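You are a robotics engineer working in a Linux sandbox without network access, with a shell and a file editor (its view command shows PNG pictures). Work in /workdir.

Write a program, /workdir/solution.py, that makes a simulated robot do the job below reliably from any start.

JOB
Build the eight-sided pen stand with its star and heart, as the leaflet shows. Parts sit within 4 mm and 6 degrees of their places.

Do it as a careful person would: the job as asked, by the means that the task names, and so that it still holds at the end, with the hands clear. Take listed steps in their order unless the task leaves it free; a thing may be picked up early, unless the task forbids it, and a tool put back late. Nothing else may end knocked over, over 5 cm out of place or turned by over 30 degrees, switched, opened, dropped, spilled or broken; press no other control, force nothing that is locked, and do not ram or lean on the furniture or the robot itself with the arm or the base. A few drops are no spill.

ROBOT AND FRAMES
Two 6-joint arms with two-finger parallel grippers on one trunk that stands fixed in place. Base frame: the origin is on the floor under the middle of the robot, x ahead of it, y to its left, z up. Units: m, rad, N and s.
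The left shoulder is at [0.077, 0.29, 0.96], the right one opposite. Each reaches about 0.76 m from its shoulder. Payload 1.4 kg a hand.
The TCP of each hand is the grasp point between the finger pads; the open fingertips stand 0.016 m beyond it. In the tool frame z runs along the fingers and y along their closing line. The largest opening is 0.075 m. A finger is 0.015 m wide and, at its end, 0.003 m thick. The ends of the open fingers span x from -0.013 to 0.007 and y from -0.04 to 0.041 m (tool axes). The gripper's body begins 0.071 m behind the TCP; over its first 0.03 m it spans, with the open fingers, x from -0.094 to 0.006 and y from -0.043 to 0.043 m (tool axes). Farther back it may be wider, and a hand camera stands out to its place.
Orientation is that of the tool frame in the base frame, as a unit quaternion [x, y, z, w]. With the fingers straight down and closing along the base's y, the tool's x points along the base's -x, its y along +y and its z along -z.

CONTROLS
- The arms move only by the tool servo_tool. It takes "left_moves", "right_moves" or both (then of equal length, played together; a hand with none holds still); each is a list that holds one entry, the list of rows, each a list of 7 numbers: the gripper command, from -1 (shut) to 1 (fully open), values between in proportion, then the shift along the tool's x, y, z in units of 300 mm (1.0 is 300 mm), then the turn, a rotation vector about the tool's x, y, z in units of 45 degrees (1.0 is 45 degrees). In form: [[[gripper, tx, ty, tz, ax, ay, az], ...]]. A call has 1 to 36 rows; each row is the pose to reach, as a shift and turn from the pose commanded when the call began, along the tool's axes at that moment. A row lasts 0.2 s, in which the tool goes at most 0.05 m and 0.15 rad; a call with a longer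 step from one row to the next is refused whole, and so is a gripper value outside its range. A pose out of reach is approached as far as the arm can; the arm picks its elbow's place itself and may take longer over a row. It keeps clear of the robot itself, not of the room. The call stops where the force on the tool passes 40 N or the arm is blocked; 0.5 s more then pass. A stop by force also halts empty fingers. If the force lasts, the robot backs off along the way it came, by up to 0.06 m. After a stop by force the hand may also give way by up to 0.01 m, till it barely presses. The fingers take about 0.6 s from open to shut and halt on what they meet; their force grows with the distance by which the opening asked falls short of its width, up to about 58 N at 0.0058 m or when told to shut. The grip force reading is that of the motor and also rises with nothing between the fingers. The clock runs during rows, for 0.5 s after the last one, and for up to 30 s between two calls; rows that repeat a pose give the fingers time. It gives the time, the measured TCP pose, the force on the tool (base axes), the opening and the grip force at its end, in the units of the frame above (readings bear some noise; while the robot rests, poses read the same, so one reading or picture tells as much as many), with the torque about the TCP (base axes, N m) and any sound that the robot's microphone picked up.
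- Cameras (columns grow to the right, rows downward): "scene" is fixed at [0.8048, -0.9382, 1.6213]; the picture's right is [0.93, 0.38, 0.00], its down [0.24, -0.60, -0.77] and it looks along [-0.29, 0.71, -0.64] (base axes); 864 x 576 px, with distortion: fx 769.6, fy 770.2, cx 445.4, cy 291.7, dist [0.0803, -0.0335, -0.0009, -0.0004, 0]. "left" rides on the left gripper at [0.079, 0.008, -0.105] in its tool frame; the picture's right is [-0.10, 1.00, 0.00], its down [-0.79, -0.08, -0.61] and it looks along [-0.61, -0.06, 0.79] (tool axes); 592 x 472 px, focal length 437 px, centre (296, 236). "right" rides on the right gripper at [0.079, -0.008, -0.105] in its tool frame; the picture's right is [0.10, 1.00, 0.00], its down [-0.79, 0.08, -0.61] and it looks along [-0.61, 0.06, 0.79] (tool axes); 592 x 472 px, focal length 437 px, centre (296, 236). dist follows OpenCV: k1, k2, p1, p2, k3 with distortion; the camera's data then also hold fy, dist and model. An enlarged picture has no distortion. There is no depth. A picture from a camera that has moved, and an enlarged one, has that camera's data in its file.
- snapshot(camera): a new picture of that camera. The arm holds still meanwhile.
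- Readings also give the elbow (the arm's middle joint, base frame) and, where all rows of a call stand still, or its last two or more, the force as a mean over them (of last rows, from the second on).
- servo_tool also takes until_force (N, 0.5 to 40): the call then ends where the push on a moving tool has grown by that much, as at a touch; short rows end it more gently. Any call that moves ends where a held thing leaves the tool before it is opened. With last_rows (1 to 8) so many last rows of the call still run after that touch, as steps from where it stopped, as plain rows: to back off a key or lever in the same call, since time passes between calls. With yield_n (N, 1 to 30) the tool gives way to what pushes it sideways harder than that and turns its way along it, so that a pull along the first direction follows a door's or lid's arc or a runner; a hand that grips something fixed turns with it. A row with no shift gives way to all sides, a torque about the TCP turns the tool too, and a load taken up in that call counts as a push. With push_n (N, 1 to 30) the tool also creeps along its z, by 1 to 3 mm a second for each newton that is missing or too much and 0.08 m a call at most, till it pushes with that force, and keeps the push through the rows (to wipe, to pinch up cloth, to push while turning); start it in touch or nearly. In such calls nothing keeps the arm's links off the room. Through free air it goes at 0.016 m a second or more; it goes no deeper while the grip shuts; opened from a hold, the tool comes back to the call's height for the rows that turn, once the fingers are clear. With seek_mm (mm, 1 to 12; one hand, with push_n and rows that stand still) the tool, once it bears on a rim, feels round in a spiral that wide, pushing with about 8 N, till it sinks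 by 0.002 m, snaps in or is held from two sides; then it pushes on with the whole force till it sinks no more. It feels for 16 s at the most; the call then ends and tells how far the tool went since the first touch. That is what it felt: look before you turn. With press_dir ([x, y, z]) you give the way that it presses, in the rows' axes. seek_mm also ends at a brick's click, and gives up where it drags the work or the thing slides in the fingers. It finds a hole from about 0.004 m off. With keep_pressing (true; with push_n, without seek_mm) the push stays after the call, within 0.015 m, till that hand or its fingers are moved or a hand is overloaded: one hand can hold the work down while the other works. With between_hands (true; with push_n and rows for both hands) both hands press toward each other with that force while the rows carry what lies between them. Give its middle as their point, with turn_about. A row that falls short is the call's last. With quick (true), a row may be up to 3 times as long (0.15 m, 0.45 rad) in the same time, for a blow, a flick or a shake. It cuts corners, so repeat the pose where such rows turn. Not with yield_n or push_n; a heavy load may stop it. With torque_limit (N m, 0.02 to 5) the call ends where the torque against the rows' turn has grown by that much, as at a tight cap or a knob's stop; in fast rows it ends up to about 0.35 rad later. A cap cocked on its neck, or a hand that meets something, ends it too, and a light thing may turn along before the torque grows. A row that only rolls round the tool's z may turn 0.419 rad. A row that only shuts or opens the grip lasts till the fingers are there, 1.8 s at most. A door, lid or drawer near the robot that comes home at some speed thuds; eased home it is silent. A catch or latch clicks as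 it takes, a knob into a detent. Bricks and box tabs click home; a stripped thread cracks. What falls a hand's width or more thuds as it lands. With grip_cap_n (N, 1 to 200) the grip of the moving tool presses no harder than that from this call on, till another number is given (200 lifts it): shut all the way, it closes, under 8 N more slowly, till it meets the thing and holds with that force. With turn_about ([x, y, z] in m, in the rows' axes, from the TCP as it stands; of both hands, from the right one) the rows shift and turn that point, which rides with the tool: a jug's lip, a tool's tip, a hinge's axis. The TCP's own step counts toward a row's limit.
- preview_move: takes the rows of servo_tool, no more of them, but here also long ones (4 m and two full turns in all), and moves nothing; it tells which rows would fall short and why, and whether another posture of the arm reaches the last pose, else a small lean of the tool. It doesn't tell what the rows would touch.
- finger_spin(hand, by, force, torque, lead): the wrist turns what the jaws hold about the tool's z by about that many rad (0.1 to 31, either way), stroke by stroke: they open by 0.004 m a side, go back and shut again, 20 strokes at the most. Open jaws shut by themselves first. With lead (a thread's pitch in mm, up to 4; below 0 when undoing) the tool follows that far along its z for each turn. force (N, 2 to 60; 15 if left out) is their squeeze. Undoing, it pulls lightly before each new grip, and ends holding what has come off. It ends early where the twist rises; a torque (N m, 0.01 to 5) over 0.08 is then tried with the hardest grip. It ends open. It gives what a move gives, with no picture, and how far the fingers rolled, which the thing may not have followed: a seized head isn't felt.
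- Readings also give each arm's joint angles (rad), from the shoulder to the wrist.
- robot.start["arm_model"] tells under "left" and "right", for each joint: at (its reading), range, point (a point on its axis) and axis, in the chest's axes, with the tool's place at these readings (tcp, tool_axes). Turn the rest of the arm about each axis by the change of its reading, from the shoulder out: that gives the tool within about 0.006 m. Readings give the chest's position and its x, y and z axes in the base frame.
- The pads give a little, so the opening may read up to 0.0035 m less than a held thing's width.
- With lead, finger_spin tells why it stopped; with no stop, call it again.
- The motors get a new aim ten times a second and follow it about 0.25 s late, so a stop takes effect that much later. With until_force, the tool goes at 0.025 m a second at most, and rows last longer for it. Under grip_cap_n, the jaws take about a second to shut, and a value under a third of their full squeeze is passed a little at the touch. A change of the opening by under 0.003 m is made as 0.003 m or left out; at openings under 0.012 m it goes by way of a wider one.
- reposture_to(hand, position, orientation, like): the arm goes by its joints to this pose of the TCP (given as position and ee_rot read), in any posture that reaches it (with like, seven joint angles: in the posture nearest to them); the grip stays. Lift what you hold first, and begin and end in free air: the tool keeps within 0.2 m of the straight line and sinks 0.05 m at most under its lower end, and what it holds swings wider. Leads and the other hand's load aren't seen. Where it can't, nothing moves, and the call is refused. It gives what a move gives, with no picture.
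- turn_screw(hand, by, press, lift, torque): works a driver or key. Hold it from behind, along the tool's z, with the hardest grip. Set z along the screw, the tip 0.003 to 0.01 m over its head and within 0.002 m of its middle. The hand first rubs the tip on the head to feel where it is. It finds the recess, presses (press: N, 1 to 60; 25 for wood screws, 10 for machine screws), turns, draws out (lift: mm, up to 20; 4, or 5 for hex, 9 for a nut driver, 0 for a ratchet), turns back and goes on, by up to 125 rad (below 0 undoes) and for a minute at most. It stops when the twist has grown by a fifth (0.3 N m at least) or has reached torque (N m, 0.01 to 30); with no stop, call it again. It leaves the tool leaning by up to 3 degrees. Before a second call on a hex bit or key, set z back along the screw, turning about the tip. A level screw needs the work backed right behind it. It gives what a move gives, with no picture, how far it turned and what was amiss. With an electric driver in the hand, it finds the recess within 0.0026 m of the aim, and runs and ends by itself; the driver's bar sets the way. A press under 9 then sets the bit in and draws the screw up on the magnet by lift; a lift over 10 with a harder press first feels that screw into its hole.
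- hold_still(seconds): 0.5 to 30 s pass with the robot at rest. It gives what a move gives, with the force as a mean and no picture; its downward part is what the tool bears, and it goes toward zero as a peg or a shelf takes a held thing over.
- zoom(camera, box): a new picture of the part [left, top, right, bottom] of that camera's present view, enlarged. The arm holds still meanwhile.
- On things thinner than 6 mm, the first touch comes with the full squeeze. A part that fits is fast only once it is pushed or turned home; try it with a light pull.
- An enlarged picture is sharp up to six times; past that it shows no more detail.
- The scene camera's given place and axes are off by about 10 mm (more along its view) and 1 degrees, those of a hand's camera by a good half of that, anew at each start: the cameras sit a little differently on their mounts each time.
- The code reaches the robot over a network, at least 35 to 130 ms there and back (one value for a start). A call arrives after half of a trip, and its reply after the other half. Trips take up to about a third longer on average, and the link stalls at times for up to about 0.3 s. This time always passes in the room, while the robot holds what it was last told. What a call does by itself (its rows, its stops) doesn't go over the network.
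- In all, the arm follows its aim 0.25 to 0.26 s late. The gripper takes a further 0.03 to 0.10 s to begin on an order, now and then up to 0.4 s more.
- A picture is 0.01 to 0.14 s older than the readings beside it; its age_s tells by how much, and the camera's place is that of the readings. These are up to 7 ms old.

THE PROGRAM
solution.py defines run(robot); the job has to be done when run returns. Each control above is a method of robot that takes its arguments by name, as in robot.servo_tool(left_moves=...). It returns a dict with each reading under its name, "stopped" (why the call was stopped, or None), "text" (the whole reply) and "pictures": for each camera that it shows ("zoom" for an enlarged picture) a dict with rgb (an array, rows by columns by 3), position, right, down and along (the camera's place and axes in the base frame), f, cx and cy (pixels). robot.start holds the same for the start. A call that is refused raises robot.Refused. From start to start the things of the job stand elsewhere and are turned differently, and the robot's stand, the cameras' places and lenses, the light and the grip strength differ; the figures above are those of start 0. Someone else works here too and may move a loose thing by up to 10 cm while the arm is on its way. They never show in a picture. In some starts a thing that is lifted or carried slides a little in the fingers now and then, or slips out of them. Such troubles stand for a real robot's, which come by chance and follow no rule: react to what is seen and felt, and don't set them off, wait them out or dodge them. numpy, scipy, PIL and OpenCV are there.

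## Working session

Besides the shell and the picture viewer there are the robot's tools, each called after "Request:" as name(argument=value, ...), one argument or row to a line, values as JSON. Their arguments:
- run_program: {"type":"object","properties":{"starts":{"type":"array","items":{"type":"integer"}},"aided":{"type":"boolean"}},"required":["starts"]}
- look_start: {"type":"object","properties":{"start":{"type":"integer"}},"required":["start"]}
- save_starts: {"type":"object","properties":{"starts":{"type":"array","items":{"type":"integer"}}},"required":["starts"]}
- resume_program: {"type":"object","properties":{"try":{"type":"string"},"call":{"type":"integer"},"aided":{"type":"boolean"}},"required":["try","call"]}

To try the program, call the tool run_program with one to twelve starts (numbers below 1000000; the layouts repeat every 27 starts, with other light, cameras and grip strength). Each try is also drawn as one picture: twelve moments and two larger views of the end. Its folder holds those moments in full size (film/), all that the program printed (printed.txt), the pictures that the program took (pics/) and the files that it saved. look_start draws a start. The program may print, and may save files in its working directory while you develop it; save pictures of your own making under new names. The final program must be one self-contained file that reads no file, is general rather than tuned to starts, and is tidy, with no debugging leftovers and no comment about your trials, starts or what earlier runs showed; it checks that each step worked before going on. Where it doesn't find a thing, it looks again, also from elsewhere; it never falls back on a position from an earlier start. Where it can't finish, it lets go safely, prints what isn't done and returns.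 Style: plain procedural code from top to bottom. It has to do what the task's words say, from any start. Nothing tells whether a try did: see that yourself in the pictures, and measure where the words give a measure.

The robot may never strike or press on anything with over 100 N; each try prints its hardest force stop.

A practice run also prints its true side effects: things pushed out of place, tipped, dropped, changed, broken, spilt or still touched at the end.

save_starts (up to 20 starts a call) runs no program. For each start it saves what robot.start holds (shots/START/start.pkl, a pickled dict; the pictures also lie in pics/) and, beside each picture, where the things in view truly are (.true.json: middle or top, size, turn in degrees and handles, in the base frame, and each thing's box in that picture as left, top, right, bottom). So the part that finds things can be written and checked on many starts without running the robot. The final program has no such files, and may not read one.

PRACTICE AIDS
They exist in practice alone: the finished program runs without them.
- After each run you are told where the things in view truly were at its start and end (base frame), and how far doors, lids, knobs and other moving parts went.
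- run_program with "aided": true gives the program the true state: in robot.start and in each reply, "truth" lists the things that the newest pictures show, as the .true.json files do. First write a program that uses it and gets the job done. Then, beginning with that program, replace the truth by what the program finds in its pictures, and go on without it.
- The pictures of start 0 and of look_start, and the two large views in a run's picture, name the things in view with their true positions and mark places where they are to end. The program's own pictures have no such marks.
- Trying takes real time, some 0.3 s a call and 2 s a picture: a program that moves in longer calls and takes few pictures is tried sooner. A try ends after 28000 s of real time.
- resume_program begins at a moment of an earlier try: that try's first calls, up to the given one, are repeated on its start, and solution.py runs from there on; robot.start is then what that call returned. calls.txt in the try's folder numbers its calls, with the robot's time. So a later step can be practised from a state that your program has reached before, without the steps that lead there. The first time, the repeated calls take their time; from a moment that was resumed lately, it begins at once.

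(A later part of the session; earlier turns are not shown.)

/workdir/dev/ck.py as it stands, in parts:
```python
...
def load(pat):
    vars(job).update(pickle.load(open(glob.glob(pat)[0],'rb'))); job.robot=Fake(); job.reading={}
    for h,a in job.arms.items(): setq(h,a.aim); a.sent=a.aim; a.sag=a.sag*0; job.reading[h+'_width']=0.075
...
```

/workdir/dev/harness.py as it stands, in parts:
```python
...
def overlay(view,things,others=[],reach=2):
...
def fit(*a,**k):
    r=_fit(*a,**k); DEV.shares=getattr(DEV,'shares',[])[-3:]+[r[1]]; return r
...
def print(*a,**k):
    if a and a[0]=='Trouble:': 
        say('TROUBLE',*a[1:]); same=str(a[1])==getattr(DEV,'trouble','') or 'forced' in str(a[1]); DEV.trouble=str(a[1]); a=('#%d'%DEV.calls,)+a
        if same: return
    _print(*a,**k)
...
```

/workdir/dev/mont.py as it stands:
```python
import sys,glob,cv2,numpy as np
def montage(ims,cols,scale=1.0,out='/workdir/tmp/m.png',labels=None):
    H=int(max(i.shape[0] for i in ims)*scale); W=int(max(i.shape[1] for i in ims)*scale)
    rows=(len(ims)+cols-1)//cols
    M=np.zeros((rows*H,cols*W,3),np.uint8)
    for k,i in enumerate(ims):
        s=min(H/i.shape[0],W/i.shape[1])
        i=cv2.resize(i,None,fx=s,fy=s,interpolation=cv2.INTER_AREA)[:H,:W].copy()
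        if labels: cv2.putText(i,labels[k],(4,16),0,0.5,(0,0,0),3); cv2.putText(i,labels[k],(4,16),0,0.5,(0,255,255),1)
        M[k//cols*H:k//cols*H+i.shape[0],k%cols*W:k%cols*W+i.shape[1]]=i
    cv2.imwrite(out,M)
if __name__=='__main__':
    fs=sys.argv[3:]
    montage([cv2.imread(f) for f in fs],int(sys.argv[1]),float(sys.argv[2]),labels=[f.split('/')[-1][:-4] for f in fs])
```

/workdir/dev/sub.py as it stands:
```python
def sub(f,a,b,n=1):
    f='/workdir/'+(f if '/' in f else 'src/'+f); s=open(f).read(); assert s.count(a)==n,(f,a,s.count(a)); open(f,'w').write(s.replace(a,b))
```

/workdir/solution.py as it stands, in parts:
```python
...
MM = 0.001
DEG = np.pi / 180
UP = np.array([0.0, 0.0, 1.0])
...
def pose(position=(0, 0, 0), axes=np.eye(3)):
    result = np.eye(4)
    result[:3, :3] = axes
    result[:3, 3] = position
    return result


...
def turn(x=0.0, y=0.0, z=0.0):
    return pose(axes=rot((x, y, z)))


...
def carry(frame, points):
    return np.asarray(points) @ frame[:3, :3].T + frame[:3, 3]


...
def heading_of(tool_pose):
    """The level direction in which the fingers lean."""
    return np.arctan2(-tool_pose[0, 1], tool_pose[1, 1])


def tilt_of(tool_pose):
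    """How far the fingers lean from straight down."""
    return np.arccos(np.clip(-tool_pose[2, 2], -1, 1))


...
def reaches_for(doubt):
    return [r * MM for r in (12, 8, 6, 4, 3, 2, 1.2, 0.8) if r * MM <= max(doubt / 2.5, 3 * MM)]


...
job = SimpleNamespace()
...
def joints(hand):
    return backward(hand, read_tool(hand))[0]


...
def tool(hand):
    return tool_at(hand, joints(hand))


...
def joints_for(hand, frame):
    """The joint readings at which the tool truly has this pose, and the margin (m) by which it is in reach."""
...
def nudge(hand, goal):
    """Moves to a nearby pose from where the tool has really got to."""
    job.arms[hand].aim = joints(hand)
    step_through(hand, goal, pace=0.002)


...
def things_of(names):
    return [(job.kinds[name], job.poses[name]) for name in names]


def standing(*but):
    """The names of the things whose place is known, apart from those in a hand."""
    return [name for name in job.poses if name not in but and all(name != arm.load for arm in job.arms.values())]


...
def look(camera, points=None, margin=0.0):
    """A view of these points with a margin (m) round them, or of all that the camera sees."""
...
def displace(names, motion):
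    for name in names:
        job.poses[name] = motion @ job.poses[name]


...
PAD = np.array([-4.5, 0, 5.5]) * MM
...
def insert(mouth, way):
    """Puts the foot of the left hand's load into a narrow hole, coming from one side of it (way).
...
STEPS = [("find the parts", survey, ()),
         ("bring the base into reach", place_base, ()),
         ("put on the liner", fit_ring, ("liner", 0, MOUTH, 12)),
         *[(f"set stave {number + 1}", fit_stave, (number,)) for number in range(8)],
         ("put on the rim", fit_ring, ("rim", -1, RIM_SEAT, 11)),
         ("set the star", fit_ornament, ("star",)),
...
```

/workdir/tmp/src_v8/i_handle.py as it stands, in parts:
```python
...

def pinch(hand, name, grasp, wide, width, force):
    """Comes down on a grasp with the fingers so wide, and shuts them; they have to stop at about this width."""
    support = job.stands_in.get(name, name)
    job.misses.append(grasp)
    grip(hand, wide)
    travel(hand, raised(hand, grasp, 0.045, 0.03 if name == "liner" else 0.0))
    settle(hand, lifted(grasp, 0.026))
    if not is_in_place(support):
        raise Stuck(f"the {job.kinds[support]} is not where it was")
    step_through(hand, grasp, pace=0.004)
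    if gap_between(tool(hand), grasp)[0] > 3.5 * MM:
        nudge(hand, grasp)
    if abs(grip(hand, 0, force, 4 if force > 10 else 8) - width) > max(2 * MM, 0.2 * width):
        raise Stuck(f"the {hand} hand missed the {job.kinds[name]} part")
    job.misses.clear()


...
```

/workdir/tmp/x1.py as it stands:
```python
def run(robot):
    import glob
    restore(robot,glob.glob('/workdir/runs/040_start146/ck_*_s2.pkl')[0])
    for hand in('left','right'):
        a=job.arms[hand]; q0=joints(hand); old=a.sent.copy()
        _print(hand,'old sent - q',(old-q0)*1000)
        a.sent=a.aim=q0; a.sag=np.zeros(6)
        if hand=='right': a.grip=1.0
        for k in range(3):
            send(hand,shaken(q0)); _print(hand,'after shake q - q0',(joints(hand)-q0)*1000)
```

```bash
cd /workdir && cp final_v9.py solution.py && cat > tmp/rr.py <<'EOF'
exec(open('dev/lib.py').read())
ims=[]
for tag in 'abcd':
    st,view=pickle.load(open(f'runs/088_start373/st_{tag}.pkl','rb')); vars(job).update(st)
    here=tool('right'); ahead=turn(z=heading_of(here))[:3,0]
    base0=job.poses['liner'].copy()
    out=[]
    for off in [(0,0,0),(-10,0,0),(10,0,0),(20,0,0),(0,6,0),(0,-6,0),(0,0,6),(0,0,-6),(-8,-5,5)]:
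        L=pose(np.array(off)*MM)@base0
        t=time.time()
        motion,share=fit([view],[('liner',L)],things_of(standing('liner')),reaches_for(0.03),[0.02]*3+[2*DEG]*3)
        out.append('%.1f/%.2f'%((carry(motion@L,0.06*UP)-carry(here,PAD))@ahead/MM,share))
    print(tag,out,'slack %.1f'%(joints_for('right',here)[1]/MM),joints('right'))
    motion,share=fit([view],[('liner',base0)],things_of(standing('liner')),reaches_for(0.03),[0.02]*3+[2*DEG]*3)
    ims.append(overlay(view,[('liner',motion@base0)]))
for s in np.arange(0,0.02,0.002): print(s, joints_for('right',pose(s*ahead)@here))
montage(ims,4,0.7)
EOF
python3 tmp/rr.py; cat dev/sub.py; cat dev/harness.py
```

```text
a ['44.0/0.88', '28.2/0.93', '44.1/0.88', '44.1/0.88', '44.1/0.86', '44.1/0.88', '44.0/0.88', '44.0/0.89', '28.1/0.93'] slack 41.2 [ 0.2035  1.1381  1.0659 -0.2009  1.5356 -0.0839]
b ['19.1/0.89', '19.2/0.90', '19.2/0.89', '19.2/0.89', '19.2/0.89', '19.2/0.89', '19.1/0.89', '19.2/0.89', '19.2/0.89'] slack 11.2 [ 0.2042  1.3756  0.6789 -0.0416  1.539  -0.0822]
c ['17.7/0.92', '17.7/0.92', '17.7/0.92', '17.7/0.92', '17.7/0.92', '17.7/0.92', '17.7/0.92', '17.7/0.92', '17.7/0.92'] slack 8.7 [ 0.2014  1.4422  0.629  -0.0699  1.5365 -0.0843]
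d ['18.3/0.91', '18.3/0.91', '18.3/0.92', '18.3/0.92', '18.3/0.92', '18.3/0.92', '18.2/0.91', '18.3/0.92', '18.3/0.91'] slack 9.7 [ 0.1998  1.4325  0.6503 -0.0742  1.5351 -0.0844]
0.0 (array([ 0.1998,  1.4325,  0.6503, -0.0742,  1.5351, -0.0844]), np.float64(0.00971404757704697))
0.002 (array([ 0.1999,  1.4529,  0.608 , -0.0524,  1.5352, -0.0844]), np.float64(0.007718353073221884))
0.004 (array([ 0.2001,  1.4763,  0.5598, -0.0275,  1.5353, -0.0843]), np.float64(0.005722626323979019))
0.006 (array([ 0.2002,  1.5042,  0.5021,  0.0022,  1.5354, -0.0843]), np.float64(0.0037268676912036725))
0.008 (array([ 0.2003,  1.5414,  0.4255,  0.0416,  1.5355, -0.0842]), np.float64(0.0017310775313724713))
0.01 (array([ 0.2004,  1.6213,  0.2616,  0.1257,  1.5356, -0.0842]), -0.01)
0.012 (array([ 0.2005,  1.6211,  0.2616,  0.1259,  1.5358, -0.0841]), -0.01)
0.014 (array([ 0.2006,  1.6209,  0.2616,  0.1261,  1.5359, -0.0841]), -0.01)
0.016 (array([ 0.2007,  1.6207,  0.2616,  0.1263,  1.536 , -0.0841]), -0.01)
0.018000000000000002 (array([ 0.2009,  1.6205,  0.2616,  0.1265,  1.5361, -0.084 ]), -0.01)
def sub(f,a,b,n=1):
    f='/workdir/'+(f if '/' in f else 'src/'+f); s=open(f).read(); assert s.count(a)==n,(f,a,s.count(a)); open(f,'w').write(s.replace(a,b))


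# ======== dev harness
import pickle, time, sys, traceback
np.set_printoptions(precision=1,suppress=True,linewidth=200)
DEV=SimpleNamespace(calls=0,n=0,t0=time.time(),truth=[],views=[],out=open('log.txt','w'),pics=False,last_truth='')
def say(*a):
    print('#%d'%DEV.calls,*a,file=DEV.out,flush=True)
def shout(*a): say(*a); print('#%d'%DEV.calls,*a)
_call=call
def call(control,**a):
    r=_call(control,**a); DEV.calls+=1; DEV.last=r
    if r.get('truth'):
        t=r['truth']; t=t.get('things',t) if isinstance(t,dict) else t
        DEV.truth=t
    if r.get('stopped'): shout('STOP',r['stopped'][:150])
    elif 'out of reach' in r.get('text',''): shout('OUT OF REACH')
    for line in r.get('text','').split('\n'):
        if 'sound' in line or 'hear' in line.split(':')[0]: say('SOUND',line[:150])
    return r
def pstr(F): return '(%.1f %.1f %.1f | %.1f %.1f %.1f)'%(*(F[:3,3]*1000),*(rotvec(F)/DEG))
def overlay(view,things,others=[],reach=2):
    im=np.clip(view['rgb'][...,::-1]*170,0,255).astype(np.uint8)
    if not things: return im
    o=outline_of(view,things,others)
    if len(o[0])==0: return im
    f,w=find_edges(view,o,reach)
    for u,ww in zip(project(view,o[0]),w):
        cv2.circle(im,tuple((u*16).astype(int)),14,(0,255,0) if ww>0.1 else (255,0,0),-1,cv2.LINE_AA,4)
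    return im
def show(tag,view,things=[],others=[]):
    DEV.n+=1; cv2.imwrite('v%04d_%d_%s.jpg'%(DEV.calls,DEV.n,tag),overlay(view,things,others))
def checkpoint(tag):
    d={k:v for k,v in vars(job).items() if k not in('robot','reading')}
    pickle.dump(d,open('ck_%d_%s.pkl'%(DEV.calls,tag),'wb'))
def restore(robot,path):
    vars(job).update(pickle.load(open(path,'rb'))); job.robot=robot; job.reading=robot.start; vars(job).setdefault('holds',{}); vars(job).setdefault('misses',[])
    DEV.calls=int(path.split('ck_')[-1].split('_')[0])
    if 'left_position' not in job.reading: call('hold_still',seconds=0.5)
def force(hand): return np.array(job.reading[hand+'_ft_force'])
def around(name,before=None,after=None):
    f=globals()[name]
    def g(*a,**k):
        b=before(*a,**k) if before else None
        try: r=f(*a,**k)
        except Stuck:
            if after: after('STUCK',b,*a,**k)
            raise
        if after: after(r,b,*a,**k)
        return r
    globals()[name]=g
_look=look
def look(*a,**k):
    v=_look(*a,**k); v['n']=DEV.calls; v['name']=a[0]; DEV.views=DEV.views[-3:]+[v]; return v
_fit=fit
def fit(*a,**k):
    r=_fit(*a,**k); DEV.shares=getattr(DEV,'shares',[])[-3:]+[r[1]]; return r
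_best_fit=best_fit; DEV.dump=[]
NAMES=dict(plain='plain stave',green='green stave',star='card star',heart='card heart',liner='card liner',rim='eight-sided rim')
def true_error(kind,F):
    base=[t for t in DEV.truth if t['name']=='pen stand base']; same=[t for t in DEV.truth if t['name']==NAMES[kind]]
    if not base or not same: return None
    B=pose(base[0]['centre'])@turn(z=base[0]['yaw']*DEG)@shift(0.026,0,-base[0]['size'][2]/2)
    mid=carry(F,(0,0,np.ptp(points_of([(kind,np.eye(4))],1)[:,2])/2))
    return min((carry(job.poses['base']@inv(B),t['centre']) for t in same),key=lambda p:np.linalg.norm(p-mid)),mid
def best_fit(*a,**k):
    keep=DEV.shares[-2:]; first=_fit(a[0],a[1],a[2],reaches_for(2.5*a[3]),a[4],a[5]); r=_best_fit(*a,**k); DEV.shares=keep+[r[1]]
    kind,F=a[1][0]; e=true_error(kind,r[0]@F); DEV.err=(F[:3,:3].T@(e[1]-e[0])/MM) if e else None
    DEV.dump.append(dict(n=DEV.calls,step=DEV.step,views=[(v['n'],v['name'],v['camera'].copy()) for v in a[0]],args=a[1:],true=e and e[0],result=r))
    if r[1]!=first[1]: say('    restart %.2f -> %.2f'%(first[1],r[1]),pstr(inv(first[0]@F)@r[0]@F))
    return r
def _ml(r,b,hand,doubt,**k):
    r={True:'',False:'HIDDEN'}.get(r,r)
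    a=job.arms[hand]; T=tool(hand)
    say('  measure',r or '',np.array(DEV.shares[-3:])*100,'change',pstr(inv(T@b[0])@load_pose(hand)),'err',DEV.err,'at',pstr(inv(target(hand,getattr(DEV,'seat',np.eye(4))))@load_pose(hand)))
    if DEV.pics or r:
        for v in DEV.views[-2:]: show('m',v,[(job.kinds[a.load],load_pose(hand))]+things_of(['base']),things_of(standing('base')))
around('measure_load',lambda hand,doubt,**k:(job.arms[hand].hold.copy(),job.poses['base'].copy()),_ml)
def _me(r,b,hand,name,frame,doubt,*a):
    if name==job.arms[hand].load and job.arms[hand].grip==-1: return
    say('  confirm',name,np.array(DEV.shares[-3:])*100,pstr(inv(frame)@r) if isinstance(r,np.ndarray) else r,'err',DEV.err)
    if not isinstance(r,np.ndarray) or DEV.shares[-1]<0.5:
        for v in DEV.views[-2:]: show('c',v,[(job.kinds[name],r if isinstance(r,np.ndarray) else frame)],things_of(standing(name)))
around('measure',None,_me)
def _rf(r,b,name,*a):
    say('  refit',name,r,'%.2f'%DEV.shares[-1],pstr(inv(b)@job.poses[name]))
    if not r or DEV.shares[-1]<0.6: show('refit',DEV.views[-1],things_of(group_of(name)),things_of(standing(*group_of(name))))
around('refit',lambda name,*a:job.poses[name].copy(),_rf)
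around('find',None,lambda r,b,name,*a:say('  find',name,r))
around('pinch',None,lambda r,b,hand,name,grasp,*a:say('  pinch',name,r or '','tilt %.0f off %.0f'%(np.arccos(-grasp[2,2])/DEG,wrap(heading_of(grasp)-bearing(hand,grasp[:3,3]))/DEG),'width',opening(hand),pstr(inv(grasp)@tool(hand))))
around('insert',lambda m,o:setattr(DEV,'seat',m))
around('lower_onto',lambda m,o:setattr(DEV,'seat',m))
around('offset_from',None,lambda r,b,hand,seat:say('    offset',r,'F',force(hand)))
around('set_aside',lambda n,p,*a:say('ASIDE',n))
around('slide_base',lambda c,p:say('SLIDE',c[0],len(p)),lambda r,b,c,p:say('  slid',pstr(inv(p[-1])@job.poses['base'])))
around('sight',None,lambda r,b,*a:say('  sight',r,'%.2f'%DEV.shares[-1]))
around('stave_outside',None,lambda r,b,*a:say('  outside',r))
def _ff(r,b,name):
    F=job.poses[name]; same=[t for t in DEV.truth if t['name']==NAMES[job.kinds[name]]]; mid=carry(F,(0,0,middle_of(job.kinds[name])))
    t=min(same,key=lambda t:np.linalg.norm(t['centre']-mid)) if same else None
    say('  fallen',name,r,mid*1000,F[:3,2]*100,'up %.2f'%F[2,1],t and (t['centre'],t['yaw'],t['tilt']))
    if r:
        for v in DEV.views[-3:]: show('f',v,things_of([name]),things_of(standing(name)))
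around('find_fallen',None,_ff)
around('take_by_edges',None,lambda r,b,hand,name,grasp,hold,wide:say('  edges',hand,r or '','tilt %.0f'%(np.arccos(-grasp[2,2])/DEG),'width',opening(hand),pstr(inv(hold))))
around('lay_down',None,lambda r,b,hand:say('  laid',hand,r or ''))
around('pass_over',None,lambda r,b,name,R,L:say('  passed',r or '',opening('left'),joints_for('right',R),joints_for('left',L)))
around('regroup',lambda:say('REGROUP'))
_print=print
def print(*a,**k):
    if a and a[0]=='Trouble:': 
        say('TROUBLE',*a[1:]); same=str(a[1])==getattr(DEV,'trouble','') or 'forced' in str(a[1]); DEV.trouble=str(a[1]); a=('#%d'%DEV.calls,)+a
        if same: return
    _print(*a,**k)
DEV.log=[]
def _sd(r,b,hand,c,**o):
    a=job.arms[hand]; DEV.log.append(dict(n=DEV.calls,hand=hand,by=[f.name for f in traceback.extract_stack()][-7:-2],aim=a.aim.copy(),sag=a.sag.copy(),sent=a.sent.copy(),q=joints(hand),q0=b,path=np.array(c),F=force(hand),load=a.load))
around('send',lambda hand,c,**o:joints(hand),_sd)
def tell_truth():
    T=DEV.truth
    base=[t for t in T if t['name']=='pen stand base']
    if not base: return
    B=pose(base[0]['centre'])@turn(z=base[0]['yaw']*DEG)@shift(0.026,0,-base[0]['size'][2]/2)
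    out=[]
    for t in T:
        p=carry(inv(B),t['centre'])*1000
        if t is not base[0] and np.hypot(*p[:2])<90: out.append('%s r%.0f a%.0f z%.0f t%d'%(t['name'].split()[0][:2]+t['name'].split()[-1][:2],np.hypot(*p[:2]),np.arctan2(p[1],p[0])/DEG,(t['foot_top_z'][0]-TABLE)*1000,t['tilt']))
    DEV.last_truth=', '.join(out); say('TRUTH',DEV.last_truth)
def verdict():
    if not DEV.truth: return ''
    bad=[]; items=[x for x in DEV.last_truth.split(", ") if x]
    for it in items:
        n,r,a,z,t=it.split(); r,a,z,t=(float(x[1:]) for x in (r,a,z,t)); p=r*np.array([np.cos(a*DEG),np.sin(a*DEG)])
        want,zz={'cali':((0,0),30),'eiri':((0,0),117),'cast':((-78,24),14),'cahe':((-78,-24),14)}.get(n,(None,14))
        if want is None: b=round((a-45*(n=='grst'))/90)*90+45*(n=='grst'); want=31.5*np.array([np.cos(b*DEG),np.sin(b*DEG)])
        if np.linalg.norm(p-want)>2.5 or abs(z-zz)>1 or t>2: bad.append(it)
    return '%d parts; off: %s'%(len(items),bad)
def run(robot):
    first=0
    if FROM: restore(robot,FROM); first=int(FROM.split('_')[-1][1:-4])
    else: begin(robot)
    for number in range(first,min(UPTO,len(STEPS))):
        aim,step,arguments=STEPS[number]
        DEV.step=number; checkpoint('s%d'%number); say('=====',number,aim,'%.0fs'%(time.time()-DEV.t0))
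        try:
            if not attempt(step,arguments): shout('GAVE UP',aim); break
        except Exception: shout('CRASH',traceback.format_exc()[-300:]); break
        if DEV.truth: tell_truth()
    else: checkpoint('s%d'%(number+1))
    attempt(finish,()); look('scene',points_of(things_of(group_of('base'))),0.03) if 'base' in job.poses else 0; tell_truth()
    shout('FINAL',verdict())
    pickle.dump(DEV.dump,open('dump.pkl','wb')); pickle.dump(DEV.log,open('log.pkl','wb')); shout('end %.0fs'%(time.time()-DEV.t0))
```

View /workdir/tmp/m.png

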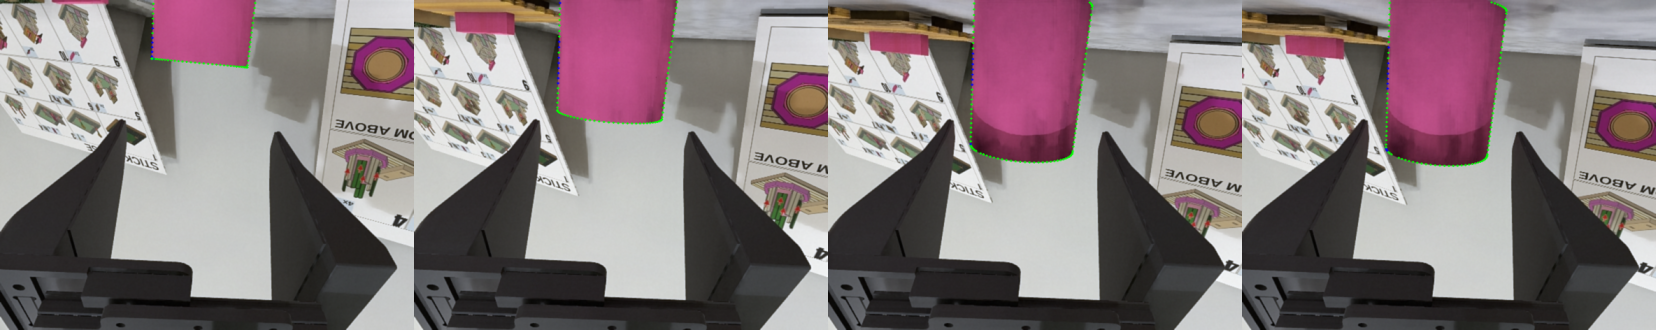

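```bash
cd /workdir && python3 - <<'EOF'
import sys; sys.path.insert(0,'dev')
from sub import sub
sub('i_handle.py','''def pinch(hand, name, grasp, wide, width, force):''','''def reach_round_liner(hand):
    """Moves the open fingers on, as far as the arm reaches, if the hand's camera shows them short of the liner's middle."""
    here, liner = tool(hand), things_of(["liner"])
    motion, share = fit([look(hand)], liner, things_of(standing("liner")), reaches_for(0.03), [0.02] * 3 + [2 * DEG] * 3)
    ahead = turn(z=heading_of(here))[:3, 0]
    believed, seen = ((carry(frame @ job.poses["liner"], 0.06 * UP) - carry(here, PAD)) @ ahead for frame in (np.eye(4), motion))
    if share > 0.7 and 6 * MM < seen < 0.03:
        displace(["liner"], pose((seen - believed) * ahead))
        goals = [pose(step * ahead) @ here for step in np.arange(seen, 0, -0.5 * MM)]
        nudge(hand, next((goal for goal in goals if joints_for(hand, goal)[1] > 1.5 * MM), here))


def pinch(hand, name, grasp, wide, width, force):''')
sub('i_handle.py','''        nudge(hand, grasp)
    if abs(grip''','''        nudge(hand, grasp)
    if job.kinds[name] == "liner":
        reach_round_liner(hand)
    if abs(grip''')
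EOF
python3 dev/build.py && cp solution.py tmp/v10.py && cat > tmp/shim.py <<'EOF'


_run, _rr, _grip = run, reach_round_liner, grip
class Done(Exception): pass
def ps(F): return '(%.1f %.1f %.1f | t%.1f h%.1f)' % (*(F[:3, 3] * 1000), tilt_of(F) / DEG, heading_of(F) / DEG)
def short(hand):
    here = tool(hand)
    motion, share = fit([look(hand)], things_of(["liner"]), things_of(standing("liner")), reaches_for(0.03), [0.02] * 3 + [2 * DEG] * 3)
    d = turn(z=-heading_of(here))[:3, :3] @ (carry(motion @ job.poses["liner"], 0.06 * UP) - carry(here, PAD))
    return "%s %.2f %s q2 %.2f" % ((d * 1000).round(1), share, ps(here), joints(hand)[2])
def reach_round_liner(hand):
    print("before", short(hand))
    _rr(hand)
    print("after ", short(hand))
def grip(hand, width, force=200, rows=4):
    w = _grip(hand, width, force, rows)
    if force == 8: print("width", w)
    return w
STEPS[3:] = []


def run(robot):
    start = robot.start
    if start["clock"] > 1:
        start = dict(robot.hold_still(seconds=0.5))
        start["pictures"] = {c: robot.snapshot(camera=c)["pictures"][c] for c in ("scene", "left", "right")}
    _run(SimpleNamespace(start=start, Refused=robot.Refused, **{n: getattr(robot, n) for n in ("servo_tool", "zoom", "snapshot", "hold_still")}))
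EOF
cat tmp/shim.py >> solution.py; python3 -c "
import pickle; s=pickle.load(open('shots/373/start.pkl','rb')); print(s['clock'])"
```

```text
0.0
```

Request:
resume_program(
  try="086_start373",
  call=218,
)

```text
start 373: the program ran to its end; ended at 528 s after 84 calls; force stops 0; side effects: none; picture: runs/089_start373/film.png
truly, at the start (base frame, m): pen stand base middle [0.627, -0.002, 0.76], turned -147.0 degrees; card liner middle [0.7, -0.202, 0.776], turned 149.0 degrees; eight-sided rim middle [0.492, -0.115, 0.749], turned 84.0 degrees; card star middle [0.501, 0.127, 0.814], turned -43.0 degrees; card heart middle [0.544, 0.085, 0.784], turned -43.0 degrees; plain stave middle [0.374, -0.013, 0.803], turned -43.0 degrees; green stave middle [0.406, 0.021, 0.803], turned -43.0 degrees; plain stave middle [0.445, -0.016, 0.803], turned -43.0 degrees; green stave middle [0.414, -0.05, 0.803], turned -43.0 degrees; plain stave middle [0.477, 0.017, 0.803], turned -43.0 degrees; green stave middle [0.437, 0.054, 0.803], turned -43.0 degrees; plain stave middle [0.469, 0.088, 0.803], turned -43.0 degrees; green stave middle [0.508, 0.051, 0.803], turned -43.0 degrees; stave holder middle [0.455, 0.034, 0.75], turned -43.0 degrees
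truly, at the end (base frame, m): pen stand base middle [0.578, -0.071, 0.76], turned 145.0 degrees; card liner middle [0.789, -0.143, 0.776], turned 169.0 degrees; eight-sided rim middle [0.673, -0.249, 0.749], turned 46.0 degrees; card star middle [0.501, 0.127, 0.814], turned -43.0 degrees; card heart middle [0.544, 0.085, 0.784], turned -43.0 degrees; plain stave middle [0.374, -0.013, 0.803], turned -43.0 degrees; green stave middle [0.406, 0.021, 0.803], turned -43.0 degrees; plain stave middle [0.445, -0.016, 0.803], turned -43.0 degrees; green stave middle [0.414, -0.05, 0.803], turned -43.0 degrees; plain stave middle [0.477, 0.017, 0.803], turned -43.0 degrees; green stave middle [0.437, 0.054, 0.803], turned -43.0 degrees; plain stave middle [0.469, 0.088, 0.803], turned -43.0 degrees; green stave middle [0.508, 0.051, 0.803], turned -43.0 degrees; stave holder middle [0.455, 0.034, 0.75], turned -43.0 degrees; pen stand leaflet middle [0.732, 0.182, 0.873], turned -45.0 degrees
before [17.5 -1.2 -8.8] 0.94 (736.9 -137.6 804.0 | t70.2 h13.4) q2 0.64
after  [  9.9  -1.  -10.7] 0.47 (738.7 -136.4 796.5 | t69.0 h13.5) q2 0.52
width 0.0007
Trouble: the right hand missed the liner part
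Trouble: there is no place in reach for the liner
Trouble: there is no place in reach for the liner
Trouble: there is no place in reach for the liner
Trouble: there is no place in reach for the liner
Trouble: there is no place in reach for the liner
Trouble: there is no place in reach for the liner
Trouble: there is no place in reach for the liner
Not done: put on the liner
```

```bash
cd /workdir && python3 - <<'EOF'
s=open('tmp/shim.py').read()
s=s.replace('''        start = dict(robot.hold_still(seconds=0.5))
''','''        for k in range(3):
            rows = [[[1, 0, 0, -0.02 * (i + 1) * (-1) ** k, 0, 0, 0] for i in range(4)]]
            r = robot.servo_tool(left_moves=rows, right_moves=rows, until_force=0.5)
            print("reset:", r["stopped"])
            if r["stopped"]:
                break
        start = dict(r)
''')
s=s.replace('''q2 %.2f" % ((d * 1000).round(1), share, ps(here), joints(hand)[2])''','''q %s aim %s sent %s" % ((d * 1000).round(1), share, ps(here), joints(hand)[1:4].round(3), job.arms[hand].aim[1:4].round(3), job.arms[hand].sent[1:4].round(3))''')
open('tmp/shim.py','w').write(s)
EOF
cat tmp/v10.py tmp/shim.py > solution.py
```

```text
(no output)
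```

Request:
resume_program(
  try="086_start373",
  call=218,
)

```text
start 373: the program ran to its end; ended at 668 s after 144 calls; force stops 0; side effects: none; picture: runs/090_start373/film.png
truly, at the start (base frame, m): pen stand base middle [0.627, -0.002, 0.76], turned -147.0 degrees; card liner middle [0.7, -0.202, 0.776], turned 149.0 degrees; eight-sided rim middle [0.492, -0.115, 0.749], turned 84.0 degrees; card star middle [0.501, 0.127, 0.814], turned -43.0 degrees; card heart middle [0.544, 0.085, 0.784], turned -43.0 degrees; plain stave middle [0.374, -0.013, 0.803], turned -43.0 degrees; green stave middle [0.406, 0.021, 0.803], turned -43.0 degrees; plain stave middle [0.445, -0.016, 0.803], turned -43.0 degrees; green stave middle [0.414, -0.05, 0.803], turned -43.0 degrees; plain stave middle [0.477, 0.017, 0.803], turned -43.0 degrees; green stave middle [0.437, 0.054, 0.803], turned -43.0 degrees; plain stave middle [0.469, 0.088, 0.803], turned -43.0 degrees; green stave middle [0.508, 0.051, 0.803], turned -43.0 degrees; stave holder middle [0.455, 0.034, 0.75], turned -43.0 degrees
truly, at the end (base frame, m): pen stand base middle [0.578, -0.071, 0.76], turned 145.0 degrees; card liner middle [0.786, -0.149, 0.776], turned 159.0 degrees; eight-sided rim middle [0.673, -0.249, 0.749], turned 46.0 degrees; card star middle [0.501, 0.127, 0.814], turned -43.0 degrees; card heart middle [0.544, 0.085, 0.784], turned -43.0 degrees; plain stave middle [0.374, -0.013, 0.803], turned -43.0 degrees; green stave middle [0.406, 0.021, 0.803], turned -43.0 degrees; plain stave middle [0.445, -0.016, 0.803], turned -43.0 degrees; green stave middle [0.414, -0.05, 0.803], turned -43.0 degrees; plain stave middle [0.477, 0.017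, 0.803], turned -43.0 degrees; green stave middle [0.437, 0.054, 0.803], turned -43.0 degrees; plain stave middle [0.469, 0.088, 0.803], turned -43.0 degrees; green stave middle [0.508, 0.051, 0.803], turned -43.0 degrees; stave holder middle [0.455, 0.034, 0.75], turned -43.0 degrees; pen stand leaflet middle [0.732, 0.182, 0.873], turned -45.0 degrees
reset: stopped in row 1 (left hand): the force on the tool changed by as much as was asked; the commanded pose now lies on the row's line, as far along as the tool got
before [16.5  2.  -5.6] 0.95 (739.0 -137.0 800.9 | t70.2 h13.6) q [ 1.471  0.591 -0.064] aim [ 1.472  0.583 -0.053] sent [ 1.481  0.606 -0.076]
after  [-0.3  2.6 28. ] 0.15 (734.9 -137.7 770.1 | t66.3 h13.5) q [1.604 0.383 0.08 ] aim [1.555 0.418 0.026] sent [1.563 0.424 0.031]
width 0.0
Trouble: the right hand missed the liner part
Trouble: the right arm was stopped: stopped in row 9 (right hand): the arm was blocked; the commanded pose is now the measured one
before [ 24.9  -1.3 -13.5] 0.92 (741.2 -139.2 808.4 | t70.7 h13.3) q [ 1.464  0.58  -0.054] aim [ 1.472  0.583 -0.053] sent [ 1.484  0.611 -0.061]
after  [ 2.1 -0.8 -8.7] 0.22 (745.0 -138.6 806.9 | t69.8 h13.2) q [1.557 0.383 0.067] aim [1.54  0.423 0.027] sent [1.552 0.451 0.019]
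width 0.0
Trouble: the right hand missed the liner part
Trouble: the right arm was stopped: stopped in row 12 (right hand): the arm was blocked; the commanded pose is now the measured one
before [26.2  0.1 -9.7] 0.94 (738.7 -140.2 802.6 | t70.3 h13.3) q [ 1.455  0.618 -0.077] aim [ 1.472  0.583 -0.053] sent [ 1.441  0.634 -0.091]
after  [6.7 0.4 1.4] 0.20 (739.9 -138.3 785.0 | t68.2 h13.4) q [1.578 0.403 0.053] aim [1.548 0.426 0.023] sent [1.551 0.453 0.013]
width 0.0
Trouble: the right hand missed the liner part
Trouble: the right arm was stopped: stopped in row 8 (right hand): the arm was blocked; the commanded pose is now the measured one
before [27.4 -0.  -7.3] 0.95 (741.5 -139.6 802.2 | t70.3 h13.3) q [ 1.488  0.551 -0.043] aim [ 1.472  0.583 -0.053] sent [ 1.464  0.602 -0.092]
after  [20.   0.3 30. ] 0.17 (735.5 -140.5 767.7 | t66.6 h13.3) q [1.602 0.4   0.06 ] aim [1.554 0.416 0.027] sent [1.545 0.445 0.004]
width 0.0
Trouble: the right hand missed the liner part
before [ 28.7   1.1 -10.2] 0.89 (740.6 -142.8 804.8 | t70.4 h12.8) q [ 1.461  0.598 -0.064] aim [ 1.472  0.583 -0.053] sent [ 1.456  0.601 -0.064]
after  [ 9.2  1.5 -7.5] 0.31 (741.9 -143.1 791.1 | t68.4 h12.7) q [1.569 0.402 0.059] aim [1.546 0.423 0.026] sent [1.529 0.441 0.014]
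width 0.0
Trouble: the right hand missed the liner part
Not done: put on the liner
```

```bash
cd /workdir && python3 - <<'EOF'
import re
p='src/i_handle.py'; s=open(p).read()
a=s.index('def reach_round_liner'); b=s.index('def pinch(')
s=s[:a]+s[b:]
s=s.replace('''    if job.kinds[name] == "liner":
        reach_round_liner(hand)
''','')
open(p,'w').write(s)
EOF
python3 dev/build.py && cmp solution.py final_v9.py && cmp solution.py runs/085_start393/solution.py && echo "solution.py is the version run in the last batch"
python3 -m py_compile solution.py && head -30 solution.py && grep -nE "open\(|pickle|truth|np\.load|imread|print\(" solution.py; grep -niE "trial|start [0-9]|debug|earlier run" solution.py; for d in runs/085_*; do echo "$d: $(cat $d/printed.txt | tr '\n' '|')"; done
```

```text
solution.py is the version run in the last batch
"""Builds the eight-sided pen stand: liner, four plain staves, four green staves, rim, star and heart.

The parts are found by matching their shapes with the pictures. The right hand slides and turns the base and fits the
liner and the rim; the left hand sets the staves, the star and the heart. The job begins at run(), at the end of the file.
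"""

from itertools import product
from types import SimpleNamespace

import cv2
import numpy as np
from scipy.optimize import least_squares
from scipy.spatial import cKDTree
from scipy.spatial.transform import Rotation

MM = 0.001
DEG = np.pi / 180
UP = np.array([0.0, 0.0, 1.0])


# ---------------------------------------------------------------- poses

def rot(vector):
    return Rotation.from_rotvec(vector).as_matrix()


def rotvec(matrix):
    return Rotation.from_matrix(matrix[:3, :3]).as_rotvec()


2032:            print("Trouble:", trouble)
2044:    print("Not done: " + "; ".join(not_done) if not_done else "The pen stand is built.")
runs/085_start373: Trouble: the right arm was stopped: stopped in row 22 (right hand): the arm was blocked; the commanded pose is now the measured one|The pen stand is built.|
runs/085_start383: The pen stand is built.|
runs/085_start384: The pen stand is built.|
runs/085_start385: The pen stand is built.|
runs/085_start386: The pen stand is built.|
runs/085_start387: The pen stand is built.|
runs/085_start388: The pen stand is built.|
runs/085_start389: The pen stand is built.|
runs/085_start390: The pen stand is built.|
runs/085_start391: The pen stand is built.|
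runs/085_start392: Trouble: the liner is not where it was|The pen stand is built.|
runs/085_start393: The pen stand is built.|
```

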